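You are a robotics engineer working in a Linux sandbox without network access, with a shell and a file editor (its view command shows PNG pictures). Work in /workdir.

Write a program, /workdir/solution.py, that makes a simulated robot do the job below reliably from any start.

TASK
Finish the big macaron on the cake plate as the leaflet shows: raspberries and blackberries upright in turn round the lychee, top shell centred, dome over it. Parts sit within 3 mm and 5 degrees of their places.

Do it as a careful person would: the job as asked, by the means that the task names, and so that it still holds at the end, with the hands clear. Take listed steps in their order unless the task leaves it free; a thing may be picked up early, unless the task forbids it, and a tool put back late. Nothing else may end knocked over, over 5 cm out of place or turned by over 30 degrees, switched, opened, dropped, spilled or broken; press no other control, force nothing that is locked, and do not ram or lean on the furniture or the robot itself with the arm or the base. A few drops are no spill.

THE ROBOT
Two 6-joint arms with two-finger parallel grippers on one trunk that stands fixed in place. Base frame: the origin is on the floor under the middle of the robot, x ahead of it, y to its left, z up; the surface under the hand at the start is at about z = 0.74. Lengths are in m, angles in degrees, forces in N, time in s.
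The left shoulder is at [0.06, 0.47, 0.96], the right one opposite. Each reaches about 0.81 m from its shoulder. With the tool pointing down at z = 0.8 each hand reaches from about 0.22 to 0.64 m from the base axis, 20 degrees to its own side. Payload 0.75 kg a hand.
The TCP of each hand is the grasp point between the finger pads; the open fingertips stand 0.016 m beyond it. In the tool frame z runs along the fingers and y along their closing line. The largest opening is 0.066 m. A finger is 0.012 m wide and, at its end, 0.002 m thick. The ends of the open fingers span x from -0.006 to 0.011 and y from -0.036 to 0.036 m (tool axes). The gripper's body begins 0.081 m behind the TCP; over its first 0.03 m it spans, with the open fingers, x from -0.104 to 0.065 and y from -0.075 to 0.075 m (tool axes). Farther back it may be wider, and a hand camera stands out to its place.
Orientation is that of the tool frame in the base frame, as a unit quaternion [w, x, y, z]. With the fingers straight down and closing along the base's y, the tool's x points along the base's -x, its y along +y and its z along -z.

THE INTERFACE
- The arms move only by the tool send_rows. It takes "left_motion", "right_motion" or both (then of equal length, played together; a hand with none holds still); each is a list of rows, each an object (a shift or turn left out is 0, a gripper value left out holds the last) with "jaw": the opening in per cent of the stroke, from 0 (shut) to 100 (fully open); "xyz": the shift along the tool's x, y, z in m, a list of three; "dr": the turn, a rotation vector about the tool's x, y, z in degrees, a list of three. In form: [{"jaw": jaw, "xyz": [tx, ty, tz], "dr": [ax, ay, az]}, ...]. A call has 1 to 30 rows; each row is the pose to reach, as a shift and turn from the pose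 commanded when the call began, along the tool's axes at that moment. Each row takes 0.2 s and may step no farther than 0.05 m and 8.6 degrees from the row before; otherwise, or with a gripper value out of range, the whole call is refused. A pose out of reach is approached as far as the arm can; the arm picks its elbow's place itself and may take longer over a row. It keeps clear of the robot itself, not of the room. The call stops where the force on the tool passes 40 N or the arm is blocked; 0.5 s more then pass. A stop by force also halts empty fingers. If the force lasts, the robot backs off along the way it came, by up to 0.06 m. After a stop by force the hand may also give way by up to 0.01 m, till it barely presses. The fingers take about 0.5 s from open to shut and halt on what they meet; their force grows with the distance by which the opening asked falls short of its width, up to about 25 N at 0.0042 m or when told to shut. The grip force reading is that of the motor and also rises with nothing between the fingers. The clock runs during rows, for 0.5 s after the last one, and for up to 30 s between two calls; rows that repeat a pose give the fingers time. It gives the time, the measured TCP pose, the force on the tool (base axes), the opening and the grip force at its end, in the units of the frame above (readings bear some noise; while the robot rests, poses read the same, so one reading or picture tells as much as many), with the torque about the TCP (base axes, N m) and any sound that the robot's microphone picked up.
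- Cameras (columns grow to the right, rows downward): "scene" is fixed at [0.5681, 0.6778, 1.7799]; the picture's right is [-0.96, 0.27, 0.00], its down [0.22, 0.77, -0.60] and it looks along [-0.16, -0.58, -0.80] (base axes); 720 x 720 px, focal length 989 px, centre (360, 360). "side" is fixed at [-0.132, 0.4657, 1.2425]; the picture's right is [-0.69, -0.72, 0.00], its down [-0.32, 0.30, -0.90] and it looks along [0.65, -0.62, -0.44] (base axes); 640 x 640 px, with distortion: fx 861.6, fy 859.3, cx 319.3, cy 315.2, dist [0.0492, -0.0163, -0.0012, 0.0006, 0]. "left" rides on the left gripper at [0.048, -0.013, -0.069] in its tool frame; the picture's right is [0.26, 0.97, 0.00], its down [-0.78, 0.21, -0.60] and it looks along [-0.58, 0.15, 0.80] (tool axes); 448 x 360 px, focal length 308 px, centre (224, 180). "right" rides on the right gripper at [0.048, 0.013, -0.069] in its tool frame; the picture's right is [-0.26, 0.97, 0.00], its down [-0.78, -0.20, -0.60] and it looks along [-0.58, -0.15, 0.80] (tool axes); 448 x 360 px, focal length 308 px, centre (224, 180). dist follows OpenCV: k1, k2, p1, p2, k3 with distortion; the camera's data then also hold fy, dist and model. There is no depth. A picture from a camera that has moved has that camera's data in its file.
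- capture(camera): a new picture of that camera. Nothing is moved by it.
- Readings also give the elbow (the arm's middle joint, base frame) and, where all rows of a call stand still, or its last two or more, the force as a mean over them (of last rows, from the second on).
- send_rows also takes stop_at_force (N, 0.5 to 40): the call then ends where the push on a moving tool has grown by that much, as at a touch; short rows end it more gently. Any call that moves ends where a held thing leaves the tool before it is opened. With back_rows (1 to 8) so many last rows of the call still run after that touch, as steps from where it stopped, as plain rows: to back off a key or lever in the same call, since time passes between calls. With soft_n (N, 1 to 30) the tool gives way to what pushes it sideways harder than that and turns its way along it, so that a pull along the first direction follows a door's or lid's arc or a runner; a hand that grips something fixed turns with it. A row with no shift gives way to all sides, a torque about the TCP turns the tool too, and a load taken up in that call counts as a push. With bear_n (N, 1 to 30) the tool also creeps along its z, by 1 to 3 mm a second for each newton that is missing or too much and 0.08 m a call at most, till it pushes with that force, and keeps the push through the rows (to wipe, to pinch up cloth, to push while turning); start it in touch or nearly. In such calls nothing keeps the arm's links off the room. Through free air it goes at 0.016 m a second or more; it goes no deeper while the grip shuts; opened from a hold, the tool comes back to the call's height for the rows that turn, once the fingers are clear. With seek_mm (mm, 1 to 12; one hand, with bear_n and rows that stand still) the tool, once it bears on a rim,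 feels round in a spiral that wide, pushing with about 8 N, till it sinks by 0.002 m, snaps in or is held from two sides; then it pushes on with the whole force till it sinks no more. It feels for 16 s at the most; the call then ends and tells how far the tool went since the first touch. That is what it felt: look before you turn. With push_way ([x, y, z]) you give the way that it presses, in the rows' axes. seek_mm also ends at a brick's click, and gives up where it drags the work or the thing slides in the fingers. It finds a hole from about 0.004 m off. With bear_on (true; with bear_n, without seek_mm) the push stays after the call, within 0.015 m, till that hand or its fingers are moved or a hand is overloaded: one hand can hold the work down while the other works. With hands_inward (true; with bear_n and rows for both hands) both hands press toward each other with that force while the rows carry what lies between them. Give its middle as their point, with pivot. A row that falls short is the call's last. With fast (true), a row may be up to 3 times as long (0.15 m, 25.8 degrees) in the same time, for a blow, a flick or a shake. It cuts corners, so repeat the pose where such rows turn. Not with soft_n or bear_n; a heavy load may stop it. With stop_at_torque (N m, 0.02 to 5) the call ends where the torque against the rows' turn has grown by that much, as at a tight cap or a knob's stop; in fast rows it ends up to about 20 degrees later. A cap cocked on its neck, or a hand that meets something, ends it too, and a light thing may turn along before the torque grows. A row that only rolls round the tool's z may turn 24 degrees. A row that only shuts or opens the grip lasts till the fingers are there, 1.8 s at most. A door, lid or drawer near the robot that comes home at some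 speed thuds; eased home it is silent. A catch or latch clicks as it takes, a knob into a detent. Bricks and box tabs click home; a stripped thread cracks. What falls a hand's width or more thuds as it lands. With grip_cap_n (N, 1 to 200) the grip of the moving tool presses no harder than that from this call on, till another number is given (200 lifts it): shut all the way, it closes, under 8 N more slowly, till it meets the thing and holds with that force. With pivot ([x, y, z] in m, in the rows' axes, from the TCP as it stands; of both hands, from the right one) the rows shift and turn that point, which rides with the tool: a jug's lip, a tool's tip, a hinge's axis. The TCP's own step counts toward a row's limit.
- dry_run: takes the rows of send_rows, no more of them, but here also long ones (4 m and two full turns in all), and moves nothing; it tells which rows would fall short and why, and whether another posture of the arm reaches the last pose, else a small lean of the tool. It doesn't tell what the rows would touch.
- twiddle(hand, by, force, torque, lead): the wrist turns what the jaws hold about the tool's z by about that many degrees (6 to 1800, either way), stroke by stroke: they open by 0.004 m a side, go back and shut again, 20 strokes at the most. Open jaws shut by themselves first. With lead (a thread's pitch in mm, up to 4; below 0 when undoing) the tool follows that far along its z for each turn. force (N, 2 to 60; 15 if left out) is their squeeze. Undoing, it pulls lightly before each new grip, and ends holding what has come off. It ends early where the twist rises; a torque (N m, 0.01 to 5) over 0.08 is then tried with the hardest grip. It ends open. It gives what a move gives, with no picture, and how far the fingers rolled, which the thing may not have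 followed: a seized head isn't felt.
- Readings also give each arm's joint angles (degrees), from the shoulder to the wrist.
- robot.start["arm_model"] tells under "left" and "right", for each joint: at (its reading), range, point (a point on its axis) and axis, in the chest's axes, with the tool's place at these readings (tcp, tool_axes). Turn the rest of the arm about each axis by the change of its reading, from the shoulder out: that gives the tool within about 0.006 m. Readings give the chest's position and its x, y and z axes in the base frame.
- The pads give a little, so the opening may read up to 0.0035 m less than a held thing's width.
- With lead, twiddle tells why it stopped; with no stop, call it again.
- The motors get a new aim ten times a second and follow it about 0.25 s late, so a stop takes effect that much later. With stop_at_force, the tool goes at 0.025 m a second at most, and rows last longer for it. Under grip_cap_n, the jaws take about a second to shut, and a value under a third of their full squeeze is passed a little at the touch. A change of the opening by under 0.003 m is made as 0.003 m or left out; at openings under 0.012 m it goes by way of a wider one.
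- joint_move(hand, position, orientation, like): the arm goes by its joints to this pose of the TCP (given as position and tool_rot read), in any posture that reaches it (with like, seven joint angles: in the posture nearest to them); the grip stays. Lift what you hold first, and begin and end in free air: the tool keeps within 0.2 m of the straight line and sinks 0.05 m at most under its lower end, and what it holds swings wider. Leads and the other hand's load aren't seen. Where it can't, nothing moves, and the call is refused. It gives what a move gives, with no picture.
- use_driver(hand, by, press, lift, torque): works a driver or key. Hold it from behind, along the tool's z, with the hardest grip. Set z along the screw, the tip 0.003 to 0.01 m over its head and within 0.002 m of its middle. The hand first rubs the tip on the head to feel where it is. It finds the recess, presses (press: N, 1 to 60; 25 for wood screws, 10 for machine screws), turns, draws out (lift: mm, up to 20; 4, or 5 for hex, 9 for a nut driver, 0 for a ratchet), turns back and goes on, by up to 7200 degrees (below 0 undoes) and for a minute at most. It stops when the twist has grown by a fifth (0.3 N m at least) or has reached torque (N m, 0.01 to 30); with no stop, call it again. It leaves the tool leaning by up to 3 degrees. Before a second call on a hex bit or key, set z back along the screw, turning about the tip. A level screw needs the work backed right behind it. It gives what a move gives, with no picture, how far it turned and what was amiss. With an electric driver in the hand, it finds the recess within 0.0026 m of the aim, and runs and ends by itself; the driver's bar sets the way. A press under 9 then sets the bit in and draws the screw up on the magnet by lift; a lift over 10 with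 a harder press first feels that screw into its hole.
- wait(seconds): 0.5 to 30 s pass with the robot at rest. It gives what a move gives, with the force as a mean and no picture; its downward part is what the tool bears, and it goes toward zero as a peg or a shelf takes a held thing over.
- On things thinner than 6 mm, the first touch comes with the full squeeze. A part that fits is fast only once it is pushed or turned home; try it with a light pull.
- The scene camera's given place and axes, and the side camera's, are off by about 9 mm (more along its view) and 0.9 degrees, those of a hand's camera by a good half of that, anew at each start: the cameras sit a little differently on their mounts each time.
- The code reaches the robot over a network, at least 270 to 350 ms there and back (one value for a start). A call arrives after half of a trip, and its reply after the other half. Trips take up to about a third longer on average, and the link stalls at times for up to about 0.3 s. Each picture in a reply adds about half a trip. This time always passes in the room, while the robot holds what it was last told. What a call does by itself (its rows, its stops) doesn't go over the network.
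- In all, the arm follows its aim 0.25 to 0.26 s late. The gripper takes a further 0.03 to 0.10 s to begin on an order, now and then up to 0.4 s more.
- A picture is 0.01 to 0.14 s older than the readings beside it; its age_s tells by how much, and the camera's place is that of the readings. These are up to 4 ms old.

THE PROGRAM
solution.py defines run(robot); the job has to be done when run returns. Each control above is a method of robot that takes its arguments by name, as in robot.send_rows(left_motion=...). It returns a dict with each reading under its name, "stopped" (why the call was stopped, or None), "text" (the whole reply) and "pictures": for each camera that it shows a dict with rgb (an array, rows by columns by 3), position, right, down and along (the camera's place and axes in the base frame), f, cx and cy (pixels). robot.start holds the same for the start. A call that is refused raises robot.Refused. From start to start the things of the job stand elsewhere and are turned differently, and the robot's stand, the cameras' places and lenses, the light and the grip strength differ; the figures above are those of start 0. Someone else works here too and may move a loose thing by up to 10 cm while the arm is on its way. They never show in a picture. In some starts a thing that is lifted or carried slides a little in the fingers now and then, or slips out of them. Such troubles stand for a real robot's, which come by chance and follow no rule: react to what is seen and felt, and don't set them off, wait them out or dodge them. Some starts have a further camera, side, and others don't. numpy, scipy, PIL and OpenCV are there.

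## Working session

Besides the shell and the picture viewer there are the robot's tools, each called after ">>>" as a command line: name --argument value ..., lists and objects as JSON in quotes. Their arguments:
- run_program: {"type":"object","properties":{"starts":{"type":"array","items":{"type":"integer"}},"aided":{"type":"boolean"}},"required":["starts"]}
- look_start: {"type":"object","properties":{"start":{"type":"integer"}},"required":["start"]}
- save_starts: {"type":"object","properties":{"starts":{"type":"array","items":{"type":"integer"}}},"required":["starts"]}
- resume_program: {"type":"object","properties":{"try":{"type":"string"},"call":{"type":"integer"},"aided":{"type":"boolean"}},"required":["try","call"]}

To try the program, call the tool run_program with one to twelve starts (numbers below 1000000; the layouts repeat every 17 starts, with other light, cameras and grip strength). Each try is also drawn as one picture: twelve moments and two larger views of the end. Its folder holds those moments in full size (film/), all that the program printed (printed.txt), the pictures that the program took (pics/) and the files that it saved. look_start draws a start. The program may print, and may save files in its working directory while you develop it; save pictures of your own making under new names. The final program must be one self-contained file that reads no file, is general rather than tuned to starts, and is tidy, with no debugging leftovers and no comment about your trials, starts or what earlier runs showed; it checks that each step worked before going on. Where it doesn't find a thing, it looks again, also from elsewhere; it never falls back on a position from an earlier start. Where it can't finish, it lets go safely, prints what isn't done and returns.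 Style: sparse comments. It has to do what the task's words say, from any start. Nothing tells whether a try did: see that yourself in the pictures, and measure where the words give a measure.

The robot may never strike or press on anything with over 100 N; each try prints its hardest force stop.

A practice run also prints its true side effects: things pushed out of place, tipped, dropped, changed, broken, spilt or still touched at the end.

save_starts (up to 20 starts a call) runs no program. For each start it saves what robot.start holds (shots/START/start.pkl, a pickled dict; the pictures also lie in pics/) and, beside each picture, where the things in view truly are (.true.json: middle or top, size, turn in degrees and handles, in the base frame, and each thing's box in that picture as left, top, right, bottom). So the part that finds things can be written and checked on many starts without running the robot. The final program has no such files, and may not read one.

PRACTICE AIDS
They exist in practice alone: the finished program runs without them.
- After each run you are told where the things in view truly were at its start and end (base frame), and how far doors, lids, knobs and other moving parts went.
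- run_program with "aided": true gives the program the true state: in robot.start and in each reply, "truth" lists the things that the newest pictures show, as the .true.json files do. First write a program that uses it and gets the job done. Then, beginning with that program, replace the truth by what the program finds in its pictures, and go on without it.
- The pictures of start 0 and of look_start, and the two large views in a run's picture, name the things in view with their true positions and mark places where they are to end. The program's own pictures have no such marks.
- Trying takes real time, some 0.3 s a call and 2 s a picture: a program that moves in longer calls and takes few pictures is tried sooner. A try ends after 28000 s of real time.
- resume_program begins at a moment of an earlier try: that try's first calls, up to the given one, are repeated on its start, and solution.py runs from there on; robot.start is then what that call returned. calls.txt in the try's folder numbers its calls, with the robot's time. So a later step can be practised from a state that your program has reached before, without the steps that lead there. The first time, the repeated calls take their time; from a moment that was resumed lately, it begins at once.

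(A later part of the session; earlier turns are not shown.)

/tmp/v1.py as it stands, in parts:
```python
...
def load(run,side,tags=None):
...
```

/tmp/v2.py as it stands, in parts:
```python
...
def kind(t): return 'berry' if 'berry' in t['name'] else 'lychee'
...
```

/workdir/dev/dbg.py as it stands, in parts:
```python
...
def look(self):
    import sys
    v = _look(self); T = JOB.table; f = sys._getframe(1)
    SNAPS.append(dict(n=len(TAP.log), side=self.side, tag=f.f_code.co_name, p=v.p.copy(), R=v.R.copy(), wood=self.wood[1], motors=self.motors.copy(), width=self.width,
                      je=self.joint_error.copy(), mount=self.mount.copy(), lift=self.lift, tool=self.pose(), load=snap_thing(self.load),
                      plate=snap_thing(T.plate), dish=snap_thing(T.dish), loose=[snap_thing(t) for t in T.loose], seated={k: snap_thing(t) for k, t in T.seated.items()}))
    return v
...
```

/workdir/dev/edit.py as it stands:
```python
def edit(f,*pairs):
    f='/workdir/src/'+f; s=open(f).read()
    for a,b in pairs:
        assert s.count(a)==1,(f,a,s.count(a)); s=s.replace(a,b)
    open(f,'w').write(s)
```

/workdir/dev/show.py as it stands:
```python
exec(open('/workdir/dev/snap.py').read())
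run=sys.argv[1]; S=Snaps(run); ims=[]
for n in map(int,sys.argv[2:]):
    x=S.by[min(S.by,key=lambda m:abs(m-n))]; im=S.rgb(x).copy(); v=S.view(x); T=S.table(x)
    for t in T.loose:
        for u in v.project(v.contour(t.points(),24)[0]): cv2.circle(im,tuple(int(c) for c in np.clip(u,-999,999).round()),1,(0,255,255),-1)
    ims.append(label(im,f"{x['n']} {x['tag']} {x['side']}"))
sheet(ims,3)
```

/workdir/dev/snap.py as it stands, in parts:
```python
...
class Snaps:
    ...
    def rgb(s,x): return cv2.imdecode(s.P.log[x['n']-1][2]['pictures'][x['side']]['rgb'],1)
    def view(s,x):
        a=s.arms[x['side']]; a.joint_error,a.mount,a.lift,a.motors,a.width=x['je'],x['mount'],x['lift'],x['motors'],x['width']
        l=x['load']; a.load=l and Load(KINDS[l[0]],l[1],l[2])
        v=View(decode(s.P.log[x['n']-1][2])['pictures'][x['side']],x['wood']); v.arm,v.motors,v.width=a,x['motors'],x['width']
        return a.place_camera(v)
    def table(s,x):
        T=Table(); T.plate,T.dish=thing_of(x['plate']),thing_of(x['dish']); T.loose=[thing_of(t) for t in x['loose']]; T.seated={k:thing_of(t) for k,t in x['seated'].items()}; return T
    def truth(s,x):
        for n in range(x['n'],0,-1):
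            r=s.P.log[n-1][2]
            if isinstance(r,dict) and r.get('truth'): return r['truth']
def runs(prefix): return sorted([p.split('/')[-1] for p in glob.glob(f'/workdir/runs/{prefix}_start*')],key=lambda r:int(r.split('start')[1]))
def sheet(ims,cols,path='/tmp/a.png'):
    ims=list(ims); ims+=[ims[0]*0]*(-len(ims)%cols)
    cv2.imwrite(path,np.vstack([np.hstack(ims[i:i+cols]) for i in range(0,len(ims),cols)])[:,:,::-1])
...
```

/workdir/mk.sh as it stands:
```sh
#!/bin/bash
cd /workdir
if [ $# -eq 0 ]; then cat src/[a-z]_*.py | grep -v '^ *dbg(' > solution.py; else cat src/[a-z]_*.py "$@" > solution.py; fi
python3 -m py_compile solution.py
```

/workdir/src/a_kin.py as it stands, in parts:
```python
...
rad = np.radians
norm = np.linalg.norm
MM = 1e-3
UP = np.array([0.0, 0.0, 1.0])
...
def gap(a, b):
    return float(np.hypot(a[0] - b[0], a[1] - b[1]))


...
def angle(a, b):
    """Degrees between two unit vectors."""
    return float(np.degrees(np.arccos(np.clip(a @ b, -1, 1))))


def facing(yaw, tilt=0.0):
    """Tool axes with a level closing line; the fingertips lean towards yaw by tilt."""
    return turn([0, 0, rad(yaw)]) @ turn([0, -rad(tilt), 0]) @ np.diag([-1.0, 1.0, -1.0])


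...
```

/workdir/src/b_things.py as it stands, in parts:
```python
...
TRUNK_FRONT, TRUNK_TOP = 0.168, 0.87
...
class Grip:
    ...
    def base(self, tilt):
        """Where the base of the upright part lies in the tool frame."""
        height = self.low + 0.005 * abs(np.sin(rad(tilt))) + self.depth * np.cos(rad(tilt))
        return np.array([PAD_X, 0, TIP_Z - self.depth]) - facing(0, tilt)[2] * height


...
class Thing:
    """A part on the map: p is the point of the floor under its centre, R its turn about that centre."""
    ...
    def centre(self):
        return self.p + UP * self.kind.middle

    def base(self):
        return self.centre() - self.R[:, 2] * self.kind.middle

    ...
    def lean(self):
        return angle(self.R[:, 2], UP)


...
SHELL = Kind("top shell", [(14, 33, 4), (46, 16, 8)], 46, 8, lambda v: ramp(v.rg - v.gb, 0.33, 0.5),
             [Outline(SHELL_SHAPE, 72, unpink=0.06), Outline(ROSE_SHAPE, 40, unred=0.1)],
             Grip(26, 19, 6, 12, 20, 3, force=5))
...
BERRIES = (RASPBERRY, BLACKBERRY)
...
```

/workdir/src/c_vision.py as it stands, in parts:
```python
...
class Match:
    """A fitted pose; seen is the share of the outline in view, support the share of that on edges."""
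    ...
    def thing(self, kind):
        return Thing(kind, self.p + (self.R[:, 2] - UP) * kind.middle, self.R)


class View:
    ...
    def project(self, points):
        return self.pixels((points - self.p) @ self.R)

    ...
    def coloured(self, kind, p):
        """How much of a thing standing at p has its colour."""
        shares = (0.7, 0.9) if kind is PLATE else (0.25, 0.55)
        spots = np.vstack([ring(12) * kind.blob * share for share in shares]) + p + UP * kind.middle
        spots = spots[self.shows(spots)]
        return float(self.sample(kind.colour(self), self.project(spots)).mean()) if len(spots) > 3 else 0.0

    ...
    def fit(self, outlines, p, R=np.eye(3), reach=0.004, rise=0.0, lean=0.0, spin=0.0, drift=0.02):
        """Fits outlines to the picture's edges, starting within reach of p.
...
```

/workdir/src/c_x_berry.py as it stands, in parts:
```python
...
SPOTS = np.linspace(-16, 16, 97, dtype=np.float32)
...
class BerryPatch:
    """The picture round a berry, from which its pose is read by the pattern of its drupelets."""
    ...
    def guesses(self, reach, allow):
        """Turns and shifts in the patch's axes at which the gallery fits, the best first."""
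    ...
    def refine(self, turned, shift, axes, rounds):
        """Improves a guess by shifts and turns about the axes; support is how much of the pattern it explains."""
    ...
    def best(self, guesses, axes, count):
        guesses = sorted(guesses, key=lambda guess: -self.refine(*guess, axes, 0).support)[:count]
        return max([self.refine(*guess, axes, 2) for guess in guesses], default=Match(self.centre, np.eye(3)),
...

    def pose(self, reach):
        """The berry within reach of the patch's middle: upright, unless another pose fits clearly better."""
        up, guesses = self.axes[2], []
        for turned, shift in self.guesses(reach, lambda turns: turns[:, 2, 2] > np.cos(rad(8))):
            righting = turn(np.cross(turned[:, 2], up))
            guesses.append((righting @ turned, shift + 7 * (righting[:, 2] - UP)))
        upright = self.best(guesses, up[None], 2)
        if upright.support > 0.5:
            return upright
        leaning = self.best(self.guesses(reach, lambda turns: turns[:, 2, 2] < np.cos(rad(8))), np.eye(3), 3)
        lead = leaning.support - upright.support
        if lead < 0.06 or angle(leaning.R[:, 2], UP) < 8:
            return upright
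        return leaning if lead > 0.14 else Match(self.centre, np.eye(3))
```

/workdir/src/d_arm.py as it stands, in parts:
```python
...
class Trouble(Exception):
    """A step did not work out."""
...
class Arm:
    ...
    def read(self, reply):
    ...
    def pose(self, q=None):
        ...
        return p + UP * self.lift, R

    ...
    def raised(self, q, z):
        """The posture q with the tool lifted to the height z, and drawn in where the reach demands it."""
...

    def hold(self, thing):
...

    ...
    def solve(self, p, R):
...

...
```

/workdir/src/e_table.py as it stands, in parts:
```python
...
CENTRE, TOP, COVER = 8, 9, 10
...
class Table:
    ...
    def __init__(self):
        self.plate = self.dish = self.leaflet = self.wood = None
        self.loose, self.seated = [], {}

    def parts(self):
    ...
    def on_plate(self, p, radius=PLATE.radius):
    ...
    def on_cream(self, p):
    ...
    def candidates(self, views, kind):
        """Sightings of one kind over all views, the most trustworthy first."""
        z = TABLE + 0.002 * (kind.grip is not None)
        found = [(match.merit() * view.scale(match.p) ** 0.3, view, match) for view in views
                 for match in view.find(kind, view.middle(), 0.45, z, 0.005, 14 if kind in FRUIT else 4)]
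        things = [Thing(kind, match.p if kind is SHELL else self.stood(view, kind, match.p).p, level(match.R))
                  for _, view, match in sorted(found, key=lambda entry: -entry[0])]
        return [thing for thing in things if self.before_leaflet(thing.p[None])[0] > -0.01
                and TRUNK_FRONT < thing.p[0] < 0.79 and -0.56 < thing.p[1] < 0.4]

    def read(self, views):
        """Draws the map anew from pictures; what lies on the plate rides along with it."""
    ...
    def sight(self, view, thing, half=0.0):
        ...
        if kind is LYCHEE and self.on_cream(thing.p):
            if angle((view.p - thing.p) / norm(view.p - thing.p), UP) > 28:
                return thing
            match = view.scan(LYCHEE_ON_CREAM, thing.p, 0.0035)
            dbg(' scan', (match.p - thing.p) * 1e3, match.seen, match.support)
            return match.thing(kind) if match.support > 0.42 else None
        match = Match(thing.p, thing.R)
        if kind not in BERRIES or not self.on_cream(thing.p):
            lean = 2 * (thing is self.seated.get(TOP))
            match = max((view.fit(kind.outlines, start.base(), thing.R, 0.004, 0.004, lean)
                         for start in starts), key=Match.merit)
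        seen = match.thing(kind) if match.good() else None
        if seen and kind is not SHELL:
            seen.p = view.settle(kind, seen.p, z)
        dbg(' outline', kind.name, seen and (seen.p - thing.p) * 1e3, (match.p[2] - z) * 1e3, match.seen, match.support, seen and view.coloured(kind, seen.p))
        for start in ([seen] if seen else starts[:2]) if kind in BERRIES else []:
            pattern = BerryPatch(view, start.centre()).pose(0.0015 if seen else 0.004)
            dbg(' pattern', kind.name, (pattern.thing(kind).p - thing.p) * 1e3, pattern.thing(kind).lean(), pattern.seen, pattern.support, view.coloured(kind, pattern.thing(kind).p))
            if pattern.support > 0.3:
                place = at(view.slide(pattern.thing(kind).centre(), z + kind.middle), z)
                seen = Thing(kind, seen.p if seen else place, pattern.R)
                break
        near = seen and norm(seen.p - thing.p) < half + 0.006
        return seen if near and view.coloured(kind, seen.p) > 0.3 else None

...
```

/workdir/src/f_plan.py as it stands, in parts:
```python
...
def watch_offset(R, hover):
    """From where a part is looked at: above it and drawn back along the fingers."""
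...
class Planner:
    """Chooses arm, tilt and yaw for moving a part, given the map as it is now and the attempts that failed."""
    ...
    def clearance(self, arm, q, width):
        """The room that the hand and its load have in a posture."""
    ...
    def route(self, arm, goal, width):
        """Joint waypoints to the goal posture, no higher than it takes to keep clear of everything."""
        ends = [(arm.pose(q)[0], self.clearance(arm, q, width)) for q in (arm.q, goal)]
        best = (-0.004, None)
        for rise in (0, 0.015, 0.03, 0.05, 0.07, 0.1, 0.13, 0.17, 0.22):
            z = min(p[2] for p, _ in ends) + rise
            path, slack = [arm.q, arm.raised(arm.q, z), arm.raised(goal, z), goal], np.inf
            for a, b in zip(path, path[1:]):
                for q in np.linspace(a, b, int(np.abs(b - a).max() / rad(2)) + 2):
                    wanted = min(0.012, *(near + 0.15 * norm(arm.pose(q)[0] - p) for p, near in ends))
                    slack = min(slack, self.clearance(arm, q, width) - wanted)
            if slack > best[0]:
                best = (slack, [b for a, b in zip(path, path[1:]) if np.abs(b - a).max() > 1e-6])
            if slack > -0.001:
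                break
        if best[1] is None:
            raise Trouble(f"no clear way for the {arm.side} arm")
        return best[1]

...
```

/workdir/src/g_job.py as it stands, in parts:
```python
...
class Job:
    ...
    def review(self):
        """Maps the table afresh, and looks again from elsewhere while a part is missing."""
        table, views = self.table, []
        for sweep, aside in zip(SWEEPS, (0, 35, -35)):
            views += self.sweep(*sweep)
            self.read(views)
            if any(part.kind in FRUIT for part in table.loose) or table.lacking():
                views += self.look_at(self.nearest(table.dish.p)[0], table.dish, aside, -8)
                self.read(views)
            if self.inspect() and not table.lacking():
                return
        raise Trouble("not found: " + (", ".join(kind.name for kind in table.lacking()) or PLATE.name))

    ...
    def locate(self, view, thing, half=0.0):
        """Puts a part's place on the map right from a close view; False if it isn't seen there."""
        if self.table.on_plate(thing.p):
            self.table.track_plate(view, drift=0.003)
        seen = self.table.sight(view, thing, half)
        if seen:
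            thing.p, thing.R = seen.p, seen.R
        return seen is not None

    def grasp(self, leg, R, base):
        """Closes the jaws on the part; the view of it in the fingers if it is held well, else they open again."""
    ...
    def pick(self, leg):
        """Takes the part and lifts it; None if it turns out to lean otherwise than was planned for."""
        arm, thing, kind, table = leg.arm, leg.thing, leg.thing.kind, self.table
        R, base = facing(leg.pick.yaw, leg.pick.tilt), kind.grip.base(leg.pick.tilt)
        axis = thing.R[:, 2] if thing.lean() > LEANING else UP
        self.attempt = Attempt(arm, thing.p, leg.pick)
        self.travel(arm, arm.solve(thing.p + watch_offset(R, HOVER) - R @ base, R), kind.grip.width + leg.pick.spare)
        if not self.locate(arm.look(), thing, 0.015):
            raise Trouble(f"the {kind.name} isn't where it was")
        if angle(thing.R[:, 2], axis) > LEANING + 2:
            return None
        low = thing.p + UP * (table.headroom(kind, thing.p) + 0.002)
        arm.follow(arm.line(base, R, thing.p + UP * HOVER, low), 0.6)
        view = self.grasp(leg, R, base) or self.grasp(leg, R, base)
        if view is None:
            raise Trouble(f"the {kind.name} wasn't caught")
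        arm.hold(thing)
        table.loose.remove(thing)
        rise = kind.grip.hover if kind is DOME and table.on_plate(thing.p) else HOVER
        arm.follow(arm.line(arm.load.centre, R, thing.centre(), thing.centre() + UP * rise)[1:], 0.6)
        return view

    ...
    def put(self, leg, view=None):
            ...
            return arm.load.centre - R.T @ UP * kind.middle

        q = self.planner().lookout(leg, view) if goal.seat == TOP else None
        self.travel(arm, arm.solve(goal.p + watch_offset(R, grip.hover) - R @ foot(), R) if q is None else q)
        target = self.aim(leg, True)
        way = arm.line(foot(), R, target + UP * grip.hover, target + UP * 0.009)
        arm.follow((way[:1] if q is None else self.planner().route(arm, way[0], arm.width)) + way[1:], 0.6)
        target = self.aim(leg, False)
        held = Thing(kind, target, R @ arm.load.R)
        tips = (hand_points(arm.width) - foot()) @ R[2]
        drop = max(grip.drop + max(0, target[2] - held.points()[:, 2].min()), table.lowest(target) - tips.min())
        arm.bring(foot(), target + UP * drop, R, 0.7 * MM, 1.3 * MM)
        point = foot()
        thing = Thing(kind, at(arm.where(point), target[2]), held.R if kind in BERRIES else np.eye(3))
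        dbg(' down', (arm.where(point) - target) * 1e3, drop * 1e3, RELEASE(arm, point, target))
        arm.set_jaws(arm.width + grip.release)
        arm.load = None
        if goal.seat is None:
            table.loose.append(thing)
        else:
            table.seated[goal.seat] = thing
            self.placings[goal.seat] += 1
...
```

View /tmp/a.png

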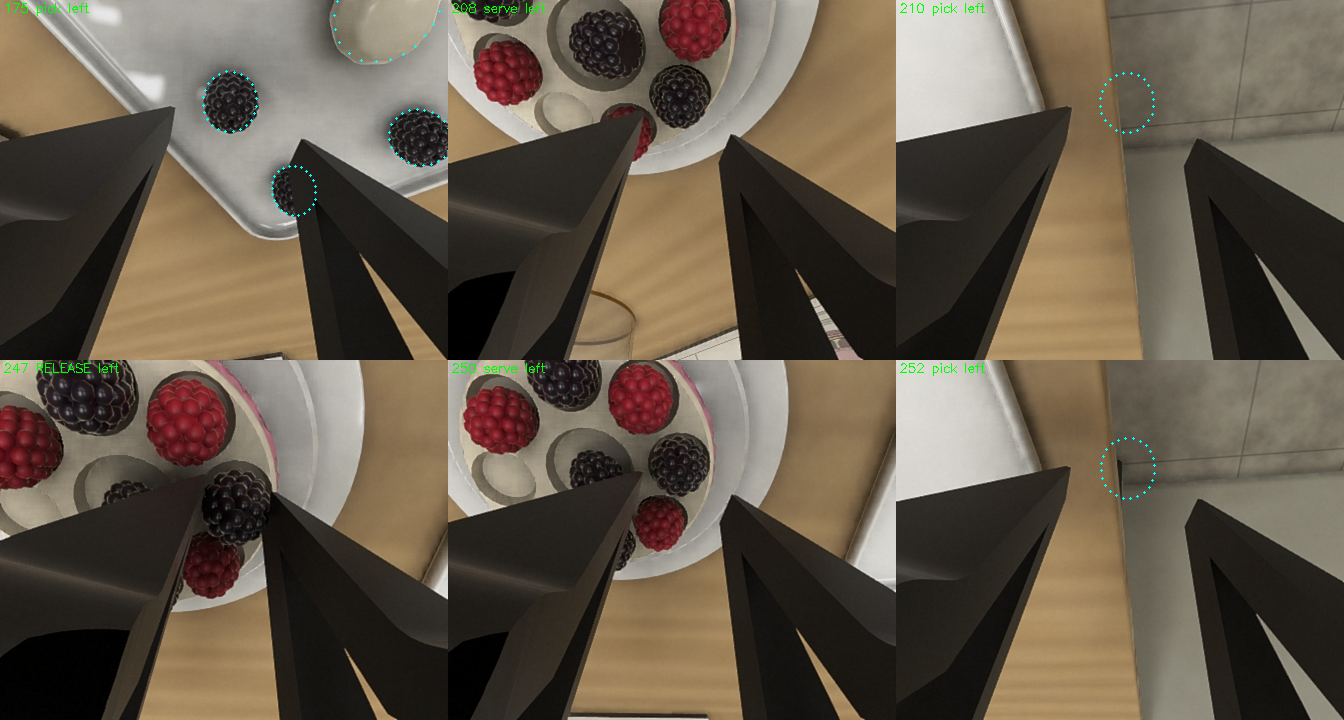

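```bash
cd /workdir; awk -F'[][ ]' '$2>=187 && $2<=275 || $2>=420' runs/017_start53/dbg.txt | grep 'plan\|TROUBLE\|closed\|down\|in hand\|outline top\|sits 9' | cut -c1-190 ; python3 dev/show.py 017_start53 240 425 449 451 475 479
```

```text
[187 439s] TROUBLE forced drop blackberry [0.4757 0.0332 0.8273]
[187 439s] TROUBLE dropped
[211 499s] plan 5.188 right blackberry [0.4332 0.1134 0.744 ] 0 pick [ 1.274 57.407 30.     0.018] put [ 0.799 73.326 30.     0.007] seat 0 [ 0.4367 -0.1148  0.7692]
[213 510s] plan 24.91 left blackberry [0.4315 0.1108 0.7443] 121 pick [  0.523 -32.025   0.      0.018] put [   0.609 -119.278    0.       0.007] seat None [0.34 0.06 0.74]
[221 543s]  closed 0.0183 [ 0.4604 -0.2752  1.7226] 119.1
[224 551s]  in hand [-0.111  -0.2612 -0.458 ] 0.7292 0.9429 0.0183
[226 554s]  in hand [-0.0358 -0.0566 -0.0798] 0.7292 0.9143 0.0183
[229 558s]  down [ 0.4534 -0.6951  1.8243] 1.5 
[232 562s] plan 28.6 left blackberry [0.3409 0.0611 0.7402] 121 pick [   3.363 -115.499   56.       0.018] put [   4.516 -127.499  -46.       0.007] seat None [0.3409 0.0611 0.7402]
[239 578s]  closed 0.018 [0.2121 0.5936 0.5229] 119.1
[240 580s] TROUBLE no clear way for the left arm
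[244 588s]  in hand [-0.0888 -0.7025 -0.5912] 0.75 0.6944 0.018
[246 591s]  in hand [-0.0669  0.1123  0.3336] 0.7292 0.9429 0.018
[249 595s]  down [0.4297 0.0376 1.4007] 1.5 
[272 654s] plan 1.553 right blackberry [0.3421 0.0616 0.74  ] 0 pick [ 1.063 62.057  6.     0.018] put [ 0.366 13.293  6.     0.007] seat 6 [ 0.404  -0.1461  0.7689]
[274 661s] plan 36.64 left blackberry [0.3416 0.0599 0.7396] 125 pick [   4.445 -121.509   56.       0.018] put [  3.508  21.687 -46.      0.007] seat None [0.4283 0.1789 0.744 ]
[421 976s] plan 0.2537 right top shell [ 0.4354 -0.3966  0.7422] 0 pick [ 0.127 11.064  0.     0.018] put [ 0.127 45.924  0.     0.012] seat 9 [ 0.4046 -0.1143  0.7899]
[423 982s]  outline top shell [-0.6647 -0.7321 -0.4637] -0.4637 0.7679 0.6628 1
[425 985s]  outline top shell None 0.886 0.7232 0.4815 None
[425 985s] TROUBLE the top shell isn't between the fingers
[445 1028s] plan 0.3197 right top shell [ 0.4353 -0.3969  0.7422] 0 pick [ 0.193 -6.977  0.     0.018] put [ 0.127 45.929  0.     0.012] seat 9 [ 0.4047 -0.1141  0.7897]
[447 1035s]  outline top shell [-0.8185 -0.6947 -0.8026] -0.8026 0.7768 0.6667 1
[449 1038s]  outline top shell [ 0.0234 -0.2825  1.5603] 1.56 0.7321 0.5854 1
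[451 1041s]  outline top shell [ 0.5916  1.9224 -1.1226] -1.123 0.5893 0.6364 1
[451 1041s]  closed 0.0248 [-0.4839 -1.008   0.7726] 0
[452 1043s] TROUBLE the right arm stopped: stopped in row 6 (right hand): the held thing left the tool; the commanded pose is now the measured one
[472 1085s] plan 0.3198 right top shell [ 0.4362 -0.3969  0.7426] 0 pick [ 0.193 29.     0.     0.018] put [ 0.127 45.934  0.     0.012] seat 9 [ 0.4047 -0.1141  0.7897]
[474 1090s]  outline top shell [-0.4322 -0.9852 -0.1732] -0.1732 0.7768 0.7241 1
[476 1093s]  outline top shell [-0.2614  0.7379  0.1216] 0.1216 0.7143 0.625 1
[479 1098s]  outline top shell [-0.2427  1.0564 -0.5539] -0.5539 0.5804 0.6 1
[479 1098s]  closed 0.0245 [-0.2333 -0.8434  0.6379] 0
[482 1106s]  in hand [-0.3424 -0.0185 -2.3061] 0.5982 0.6269 0.0245
[484 1109s]  in hand [-0.0009  0.0058 -0.339 ] 0.5982 0.6866 0.0245
[487 1113s]  down [ 0.6204 -0.4706  3.1336] 3 
[491 1120s]  outline top shell [ 0.4381 -0.586  -0.1954] -0.1951 1 0.8304 1
[491 1120s]   sits 9 top shell 1.495 0.5119
[491 1120s] plan 1.541 right dome [ 0.6882 -0.3642  0.74  ] 0 pick [ 0.541  9.56  17.     0.018] put [ 0.    45.998 17.     0.014] seat 10 [ 0.4043 -0.1137  0.7491]
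[500 1137s]  closed 0.0232 [0.7667 0.1372 2.0377] 0
[503 1145s]  in hand [ 0.543   0.317  -0.5116] 0.7708 0.8919 0.0232
[505 1149s]  in hand [ 0.0402  0.0185 -0.0195] 0.7708 0.9459 0.0232
[508 1153s]  down [0.4495 0.1531 1.8395] 2.2 
```

View /tmp/a.png

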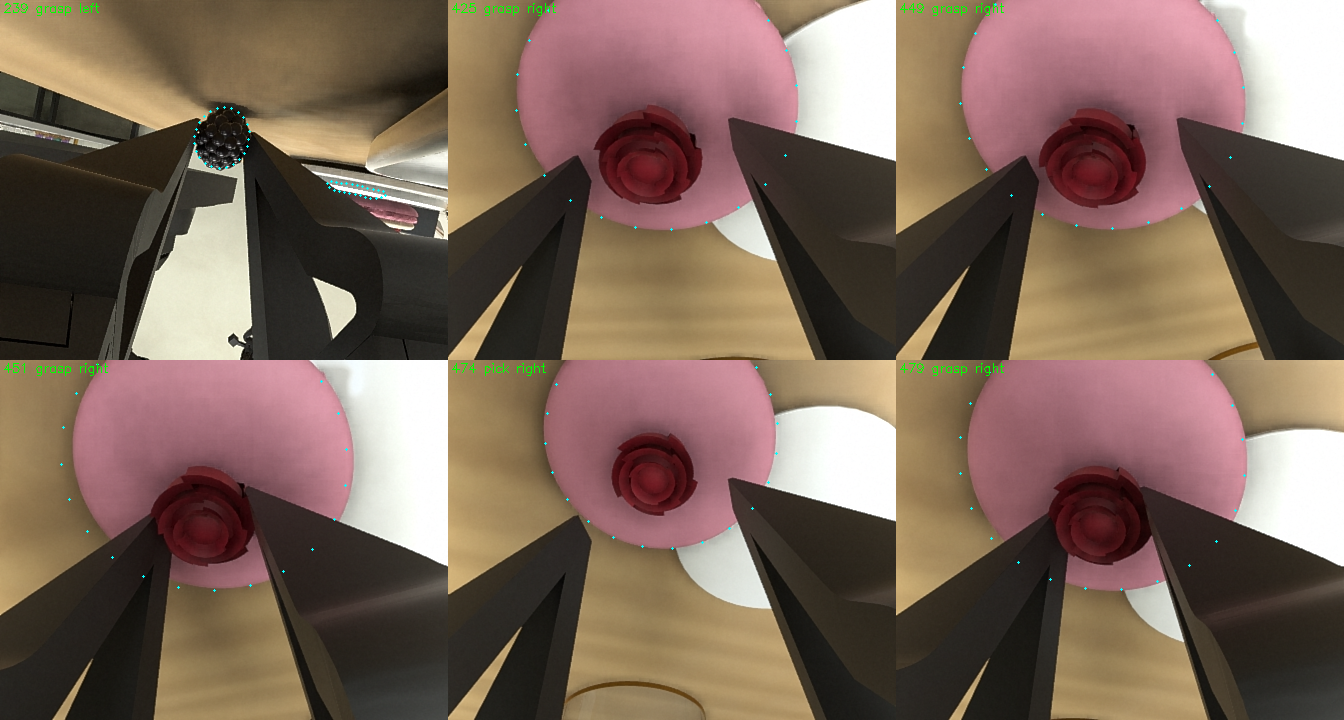

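```bash
cd /workdir; cat > dev/s1.py <<'E'
exec(open('/workdir/dev/snap.py').read())
dbg=lambda *a:None
for pre in sys.argv[1:]:
  for run in runs(pre):
    S=Snaps(run); out=[]
    for x in S.snaps:
        T=S.truth(x) or []; t=[t for t in T if 'rose' in t['name']]
        if not t: continue
        t=t[0]; tool=x['tool'][0]
        if x['tag'] in('pick','grasp') and gap(tool,t['centre'])<.04 and not x['load']:
            v=S.view(x); tb=S.table(x); sh=[p for p in tb.parts() if p.kind is SHELL][0]
            a=v.fit(SHELL.outlines,sh.base(),np.eye(3),.004,.004,0); b=v.fit(SHELL.outlines,sh.base(),np.eye(3),.004,.004,3)
            out.append('%s t%d s%.2f/%.2f l%.1f d%.1f'%(x['tag'][0],t['tilt'],a.support,b.support,angle(b.R[:,2],UP),1e3*gap(a.p,b.p)))
        elif x['load'] and x['load'][0]=='top shell':
            out.append('%s t%d z%.1f'%(x['tag'][0],t['tilt'],1e3*(t['centre'][2]-tool[2])))
    print(run[2:].replace('_start',' '),'|'.join(out))
E
python3 dev/s1.py 015 016 017 | cut -c1-330
```

```text
5 18 p t0 s0.84/0.83 l0.1 d0.0|g t0 s0.82/0.85 l0.4 d0.0|g t0 s0.79/0.84 l1.3 d0.0|a t6 z-19.7|a t1 z-19.7|R t1 z-19.9
5 19 p t4 s0.64/0.85 l3.6 d0.5|g t4 s0.61/0.83 l3.3 d0.6|g t4 s0.56/0.84 l6.2 d0.9|a t3 z-19.0|a t3 z-18.1|R t3 z-18.8
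5 21 p t0 s0.80/0.84 l0.7 d0.1|g t0 s0.81/0.83 l0.3 d0.0|g t0 s0.67/0.80 l2.5 d0.2|a t6 z-19.8|a t3 z-19.8|R t3 z-20.0
5 22 p t0 s0.83/0.83 l0.3 d0.1|g t0 s0.82/0.85 l0.4 d0.0|g t0 s0.83/0.85 l0.9 d0.1|a t1 z-20.7|a t1 z-20.7|R t1 z-20.6
5 23 
5 24 p t0 s0.78/0.82 l0.9 d0.1|g t0 s0.79/0.79 l1.4 d0.3|g t0 s0.66/0.81 l2.5 d0.2|a t0 z-18.9|a t3 z-18.9|R t3 z-19.6
5 25 
5 26 p t3 s0.70/0.79 l3.0 d0.2|g t3 s0.71/0.83 l2.8 d0.3|g t3 s0.70/0.72 l5.1 d0.7|a t3 z-18.8|a t4 z-18.6|R t4 z-18.4
5 27 p t0 s0.79/0.80 l0.7 d0.1|g t0 s0.81/0.76 l1.0 d0.1|g t0 s0.80/0.89 l1.8 d0.3|a t0 z-19.8|a t2 z-18.9|R t2 z-19.5
5 28 p t3 s0.67/0.77 l3.0 d0.3|g t3 s0.56/0.85 l2.9 d0.3|g t3 s0.61/0.78 l4.6 d0.4|a t3 z-20.4|a t3 z-20.1|R t3 z-19.3
5 29 p t0 s0.74/0.84 l2.5 d0.3|g t0 s0.67/0.85 l3.6 d1.0|g t0 s0.64/0.79 l4.0 d0.2|a t45 z-19.3|a t4 z-22.5|R t3 z-21.9|p t0 s0.91/0.91 l0.4 d0.0|g t0 s0.87/0.89 l0.5 d0.1|g t0 s0.90/0.82 l1.5 d0.1|a t16 z-21.6|a t2 z-23.0|R t1 z-23.5
5 30 p t0 s0.88/0.87 l0.2 d0.0|g t0 s0.83/0.86 l0.4 d0.0|g t0 s0.84/0.75 l2.2 d0.1|a t6 z-18.6|a t2 z-19.5|R t2 z-20.0
6 23 p t4 s0.68/0.85 l3.3 d0.6|g t4 s0.61/0.82 l3.1 d0.6|g t4 s0.67/0.70 l5.3 d0.6|a t8 z-24.3|a t4 z-21.3|R t4 z-20.7
6 25 p t0 s0.49/0.52 l5.9 d0.3|g t0 s0.83/0.83 l0.7 d0.0|g t0 s0.83/0.84 l1.9 d0.2|a t0 z-18.6|a t0 z-18.0|R t1 z-18.4
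6 31 p t4 s0.65/0.86 l3.6 d0.1|g t4 s0.60/0.88 l3.7 d0.1|g t4 s0.58/0.82 l5.3 d0.3|a t9 z-21.6|a t4 z-22.0|R t4 z-21.9
6 32 p t0 s0.79/0.85 l0.8 d0.1|g t0 s0.79/0.83 l0.7 d0.1|g t0 s0.81/0.75 l0.7 d0.1|a t6 z-19.8|a t1 z-20.3|R t0 z-20.8
6 33 p t4 s0.61/0.93 l3.6 d0.4|g t4 s0.61/0.90 l3.4 d0.2|g t4 s0.68/0.76 l4.3 d0.1|a t14 z-20.7|a t4 z-21.5|R t4 z-21.5
6 37 p t0 s0.82/0.78 l0.5 d0.1|g t0 s0.76/0.80 l0.6 d0.2|g t0 s0.78/0.87 l1.7 d0.2|a t0 z-20.9|a t0 z-20.8|R t0 z-21.4
6 40 
6 42 p t0 s0.90/0.89 l0.8 d0.1|g t0 s0.85/0.86 l0.9 d0.1|g t0 s0.86/0.87 l1.6 d0.1|a t0 z-20.4|a t0 z-19.7|R t0 z-19.7
7 40 p t4 s0.67/0.81 l3.0 d1.0|g t4 s0.57/0.89 l3.5 d0.2|g t4 s0.59/0.79 l5.5 d0.4|a t8 z-18.0|a t4 z-19.4|R t4 z-19.7
7 51 p t0 s0.81/0.87 l0.9 d0.1|g t0 s0.84/0.86 l0.3 d0.0|g t0 s0.82/0.77 l1.6 d0.1|a t6 z-18.7|a t0 z-19.5|R t1 z-19.9
7 52 p t0 s0.89/0.85 l0.6 d0.0|g t0 s0.89/0.86 l0.4 d0.0|g t0 s0.82/0.88 l1.3 d0.1|a t6 z-20.1|a t0 z-20.5|R t0 z-20.9
7 53 p t4 s0.66/0.86 l3.3 d0.4|g t4 s0.48/0.80 l3.4 d0.4|p t4 s0.67/0.84 l3.4 d0.4|g t4 s0.59/0.80 l3.2 d0.2|g t4 s0.61/0.76 l5.3 d0.2|p t4 s0.72/0.86 l3.1 d0.4|g t4 s0.62/0.86 l3.5 d0.4|g t4 s0.62/0.85 l3.7 d0.2|a t3 z-19.5|a t4 z-19.1|R t3 z-19.5
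7 55 
7 56 p t0 s0.85/0.88 l0.3 d0.0|g t0 s0.78/0.77 l1.0 d0.2|g t0 s0.82/0.85 l1.8 d0.1|a t1 z-20.2|a t1 z-20.6|R t1 z-20.3
7 58 p t0 s0.80/0.82 l1.3 d0.1|g t0 s0.81/0.84 l0.5 d0.0|g t0 s0.82/0.83 l0.9 d0.0|a t0 z-17.2|a t0 z-17.7|R t0 z-17.5
7 60 p t3 s0.64/0.93 l3.0 d0.0|g t3 s0.69/0.93 l3.2 d0.1|g t3 s0.68/0.78 l3.1 d0.1|a t3 z-20.6|a t3 z-20.3|R t3 z-20.1
```

```bash
cd /workdir; cat > /tmp/t.py <<'E'
exec(open('/workdir/dev/snap.py').read())
S=Snaps('017_start53'); x=S.by[239]; v=S.view(x); a=v.arm; T=S.table(x)
th=[t for t in T.loose if gap(t.p,[.341,.061])<.01][0]; a.hold(th); T.loose.remove(th)
a.read(S.P.log[239][2]); P=Planner(T,[a],[])
R=facing(-127.5,-46); foot=a.load.centre-R.T@UP*.01
goal=a.solve(np.array([.3409,.0611,.7402])+watch_offset(R,.028)-R@foot,R)
print(np.degrees(a.q),np.degrees(goal))
ends=[(a.pose(q)[0],P.clearance(a,q,.018)) for q in (a.q,goal)]; print(ends)
for rise in (0,.03,.07,.13,.22):
    z=min(p[2] for p,_ in ends)+rise; path=[a.q,a.raised(a.q,z),a.raised(goal,z),goal]
    print(rise,[a.pose(q)[0] for q in path[1:3]],[round(1e3*min(P.clearance(a,q,.018) for q in np.linspace(u,w,30)),1) for u,w in zip(path,path[1:])])
E
python3 /tmp/t.py
```

```text
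[  35.1592   43.7388   97.872    73.5724   58.4745 -133.8817] [ 72.8563  65.9199  44.6782 -36.4167  98.3672 -50.5677]
[(array([0.3452, 0.0694, 0.7894]), np.float64(0.025105529304012223)), (array([0.3182, 0.0308, 0.7843]), np.float64(0.003619823586415726))]
0 [array([0.3452, 0.0694, 0.7894]), array([0.3182, 0.0308, 0.7843])] [np.float64(25.1), np.float64(-36.7), np.float64(3.6)]
0.03 [array([0.3452, 0.0694, 0.8143]), array([0.3182, 0.0308, 0.8143])] [np.float64(25.1), np.float64(-9.9), np.float64(3.6)]
0.07 [array([0.3452, 0.0694, 0.8543]), array([0.3182, 0.0308, 0.8543])] [np.float64(25.1), np.float64(3.6), np.float64(3.6)]
0.13 [array([0.3452, 0.0694, 0.9143]), array([0.3182, 0.0308, 0.9143])] [np.float64(25.1), np.float64(23.6), np.float64(3.6)]
0.22 [array([0.3452, 0.0694, 1.0043]), array([0.3105, 0.044 , 1.0043])] [np.float64(25.1), np.float64(105.9), np.float64(3.6)]
```

```bash
cd /workdir; cat > /tmp/t.py <<'E'
exec(open('/workdir/dev/snap.py').read())
S=Snaps('017_start51'); ims=[]
for n in (142,144,173,202,231,260,289):
    x=S.by[n]; v=S.view(x); T=S.table(x); th=[t for t in T.loose if T.on_plate(t.p)][0]
    b=BerryPatch(v,th.centre()); axis=th.R[:,2]
    m=b.best(b.guesses(.004,lambda t:t[:,:,2]@axis>np.cos(rad(15))),np.eye(3),3)
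    m2=b.refine(b.axes.T@th.R,np.zeros(3),np.eye(3),4)
    f=b.best(b.guesses(.004,lambda t:t[:,2,2]<np.cos(rad(8))),np.eye(3),3)
    print(n,'%.0f'%b.distance,[('%.2f %.2f lean %.0f d%.1f'%(k.support,k.seen,k.thing(th.kind).lean(),1e3*gap(k.thing(th.kind).p,th.p))) for k in (m,m2,f)], b.shown.mean())
    uv=v.project(b.centre+(SPOTS[:,None]*b.axes[:,0]+SPOTS[:,None,None]*b.axes[:,1])*MM).astype(np.float32)
    im=cv2.remap(S.rgb(x),uv,None,cv2.INTER_CUBIC); pat=np.uint8(np.clip(128+60*b.pattern,0,255))
    ims.append(cv2.resize(np.vstack([im,np.dstack([pat]*3)]),None,fx=2,fy=2))
sheet(ims,7)
E
python3 /tmp/t.py
```

```text
142 116 ['0.37 1.00 lean 21 d0.9', '0.46 1.00 lean 25 d0.6', '0.45 1.00 lean 21 d1.9'] 0.3836752045913487
144 94 ['0.24 0.91 lean 27 d1.7', '0.36 1.00 lean 22 d2.9', '0.20 0.74 lean 123 d2.0'] 0.3911148899989372
173 90 ['0.20 0.87 lean 31 d1.4', '0.26 1.00 lean 21 d0.9', '0.17 0.86 lean 76 d2.4'] 0.39185885853969604
202 92 ['0.20 1.00 lean 17 d1.2', '0.28 1.00 lean 24 d0.6', '0.18 0.68 lean 123 d3.0'] 0.39398448294186417
231 94 ['0.24 0.84 lean 34 d1.7', '0.24 1.00 lean 21 d0.7', '0.24 0.67 lean 156 d2.8'] 0.3847380167924328
260 92 ['0.29 1.00 lean 16 d2.2', '0.34 1.00 lean 22 d1.6', '0.33 0.68 lean 138 d1.3'] 0.39525985758316506
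289 92 ['0.37 1.00 lean 18 d3.0', '0.38 0.98 lean 23 d3.6', '0.40 0.70 lean 135 d2.0'] 0.4036560739717292
```

View /tmp/a.png

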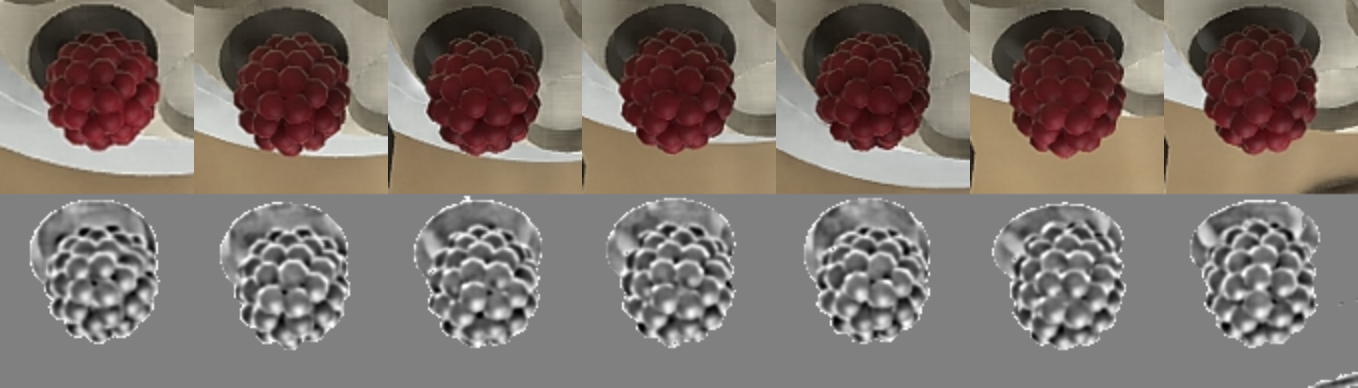

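```bash
cd /workdir; python3 - <<'E'
import sys; sys.path.insert(0,'dev')
from edit import edit
edit('c_x_berry.py',
 ('''    def pose(self, reach):
        """The berry within reach of the patch's middle: upright, unless another pose fits clearly better."""''',
  '''    def pose(self, reach, known):
        """The berry within reach of the patch's middle: upright or as known, unless another pose fits clearly better."""'''),
 ('''        upright = self.best(guesses, up[None], 2)
        if upright.support > 0.5:
            return upright
''','''        likely = self.best(guesses, up[None], 2)
        if angle(known[:, 2], UP) > 8:
            same = self.refine(self.axes.T @ known, np.zeros(3), np.eye(3), 4)
            likely = max(likely, same, key=lambda match: match.support)
        if likely.support > 0.5:
            return likely
'''),
 ('''        lead = leaning.support - upright.support
        if lead < 0.06 or angle(leaning.R[:, 2], UP) < 8:
            return upright
''','''        lead = leaning.support - likely.support
        if lead < 0.06 or angle(leaning.R[:, 2], likely.R[:, 2]) < 8:
            return likely
'''))
edit('e_table.py',
 ('''        self.loose, self.seated = [], {}
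''','''        self.loose, self.seated, self.vanished = [], {}, []
'''),
 ('''                and TRUNK_FRONT < thing.p[0] < 0.79 and -0.56 < thing.p[1] < 0.4]
''','''                and TRUNK_FRONT < thing.p[0] < 0.79 and -0.56 < thing.p[1] < 0.4
                and not any(other.kind is kind and gap(other.p, thing.p) < 0.012 for other in self.vanished)]
'''),
 ('''            lean = 2 * (thing is self.seated.get(TOP))
            match = max((view.fit(kind.outlines, start.base(), thing.R, 0.004, 0.004, lean)
                         for start in starts), key=Match.merit)
''','''            R, lean = (np.eye(3), 2.5) if kind is SHELL else (thing.R, 0)
            match = max((view.fit(kind.outlines, start.base(), R, 0.004, 0.004, lean) for start in starts), key=Match.merit)
'''),
 ('''.pose(0.0015 if seen else 0.004)''','''.pose(0.0015 if seen else 0.004, thing.R)'''))
edit('f_plan.py',
 ('''        best = (-0.004, None)
''','''        best = (-np.inf, None)
'''),
 ('''            path, slack = [arm.q, arm.raised(arm.q, z), arm.raised(goal, z), goal], np.inf
            for a, b in zip(path, path[1:]):
                for q in np.linspace(a, b, int(np.abs(b - a).max() / rad(2)) + 2):
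                    wanted = min(0.012, *(near + 0.15 * norm(arm.pose(q)[0] - p) for p, near in ends))
                    slack = min(slack, self.clearance(arm, q, width) - wanted)
            if slack > best[0]:
''','''            path, slack, least = [arm.q, arm.raised(arm.q, z), arm.raised(goal, z), goal], np.inf, np.inf
            for a, b in zip(path, path[1:]):
                for q in np.linspace(a, b, int(np.abs(b - a).max() / rad(2)) + 2):
                    wanted = min(0.012, *(near + 0.15 * norm(arm.pose(q)[0] - p) for p, near in ends))
                    room = self.clearance(arm, q, width)
                    slack, least = min(slack, room - wanted), min(least, room)
            if slack > best[0] + 1e-4 and (slack > -0.004 or least > 0):
'''))
edit('g_job.py',
 ('''        raise Trouble("not found: "''','''        table.vanished.clear()
        raise Trouble("not found: "'''),
 ('''            thing.p, thing.R = seen.p, seen.R
        return seen is not None
''','''            thing.p, thing.R = seen.p, seen.R
            return True
        return thing.kind in BERRIES and self.table.on_cream(thing.p) and view.coloured(thing.kind, thing.p) > 0.8
'''),
 ('''        if not self.locate(arm.look(), thing, 0.015):
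            raise Trouble(f"the {kind.name} isn't where it was")
''','''        if not self.locate(arm.look(), thing, 0.015):
            table.vanished.append(thing)
            raise Trouble(f"the {kind.name} isn't where it was")
'''),
 ('''        held = Thing(kind, target, R @ arm.load.R)
''','''        held = Thing(kind, target, R @ arm.load.R if kind in BERRIES else np.eye(3))
'''),
 ('''target[2]), held.R if kind in BERRIES else np.eye(3))''','''target[2]), held.R)'''))
E
./mk.sh dev/dbg.py
awk -F'[][ ]' '$2>=252 && $2<=258' runs/017_start60/dbg.txt | cut -c1-170; awk -F'[][ ]' '$2>=270 && $2<=277' runs/017_start58/dbg.txt | cut -c1-170;  awk -F'[][ ]' '$2>=176 && $2<=190' runs/017_start52/dbg.txt | grep -v 'outline\|  plate' | cut -c1-170 | tail -12
```

```text
[253 568s]  plate [ 0.0228 -0.1032 -0.0085] -0.03486 0.4123 0.8617
[253 568s]  outline blackberry None 0 0 0 None
[253 568s]  pattern blackberry [-0.8449  1.1185  1.1314] 0.0001079 1 0.6870365 0.9749
[253 568s]   sits 0 blackberry 0.7805 0.0001079
[253 568s] plan 1.731 right blackberry [ 0.3426 -0.0118  0.7728] 25 pick [ 0.35  82.352 14.     0.018] put [  0.669  17.746 -10.      0.007] seat 6 [ 0.3703 -0.047   0.77
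[256 581s]  plate [ 0.1497 -2.1605 -0.6788] -0.2503 0.5439 0.9032
[256 581s]  outline blackberry None 0 0 0 None
[256 581s]  pattern blackberry [-2.0292 -0.4424  0.8955] 18.58 0.99 0.5124676 0.9316
[258 585s]  plate [-0.3232 -0.0865  0.1581] -0.06365 0.4605 0.9238
[258 585s]  outline blackberry None 0 0 0 None
[258 585s]  pattern blackberry [ 0.  0. 10.] 0 0 0 0.6863
[258 585s] TROUBLE the blackberry isn't between the fingers
[271 570s]  down [-0.2745  0.4833  4.7769] 3.531 
[274 574s]  plate [ 0.0862 -0.0721  0.1602] -0.1506 0.5673 0.9153
[274 574s]  outline blackberry None 0 0 0 None
[274 574s]  pattern blackberry [-1.4369  0.1186  1.285 ] 0.02063 0.9982 0.6211468 0.9914
[274 574s]   sits 6 blackberry 1.042 0.02063
[274 574s] plan 3.992 left blackberry [0.49   0.0737 0.744 ] 0 pick [  0.745 -42.651   6.      0.018] put [  0.623 -54.018   6.      0.007] seat None [0.3917 0.0128 0.744
[277 586s]  outline blackberry None 0 1 0 None
[277 586s]  pattern blackberry [2.0974 3.7033 0.0947] 0.005623 1 0.0586949 0
[277 586s] TROUBLE the blackberry isn't where it was
[176 421s] TROUBLE unseated 5
[176 421s]  pattern raspberry [-0.3501  0.8201  0.4367] 18.09 1 0.68001974 1
[176 421s] TRUTH rasp 1.8 t21 z769; rasp 0.7 t0 z770; rasp 0.7 t0 z770
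[176 421s] plan 1.376 right raspberry [ 0.4273 -0.0606  0.7743] 18 pick [ 0.24  66.098 14.     0.018] put [ 0.457 48.047 -4.     0.007] seat 5 [ 0.4267 -0.0619  0.7723]
[178 430s]  pattern raspberry [ 0.4102 -0.3652  0.5667] 19.18 1 0.6034602 0.9996
[180 434s]  pattern raspberry [-0.3111  0.7156  1.2981] 25.78 0.9611 0.37631106 0.9894
[183 439s]  pattern raspberry [1.0331 2.0535 1.9156] 137.4 0.6118 0.3391356 0.9228
[183 439s]  closed 0.0175 [-2.7601 -3.9291  1.451 ] 137.4
[185 441s]  pattern raspberry [-0.4167 -2.1519  0.6578] 136.8 0.7092 0.30386543 0.9342
[189 449s]  pattern raspberry [ 2.8431 -0.5281  2.0966] 127.2 0.4046 0.54309803 0.7949
[189 449s]  closed 0.0173 [-4.8365 -0.3643  1.4989] 127.2
[190 451s] TROUBLE the raspberry wasn't caught
```

```bash
cd /workdir; python3 - <<'E'
import sys; sys.path.insert(0,'dev')
from edit import edit
edit('c_x_berry.py',
 ('''        lead = leaning.support - likely.support
''','''        lead = leaning.support * min(1.0, leaning.seen / (likely.seen + 1e-6)) - likely.support
'''))
E
./mk.sh dev/dbg.py
```

```text
(no output)
```

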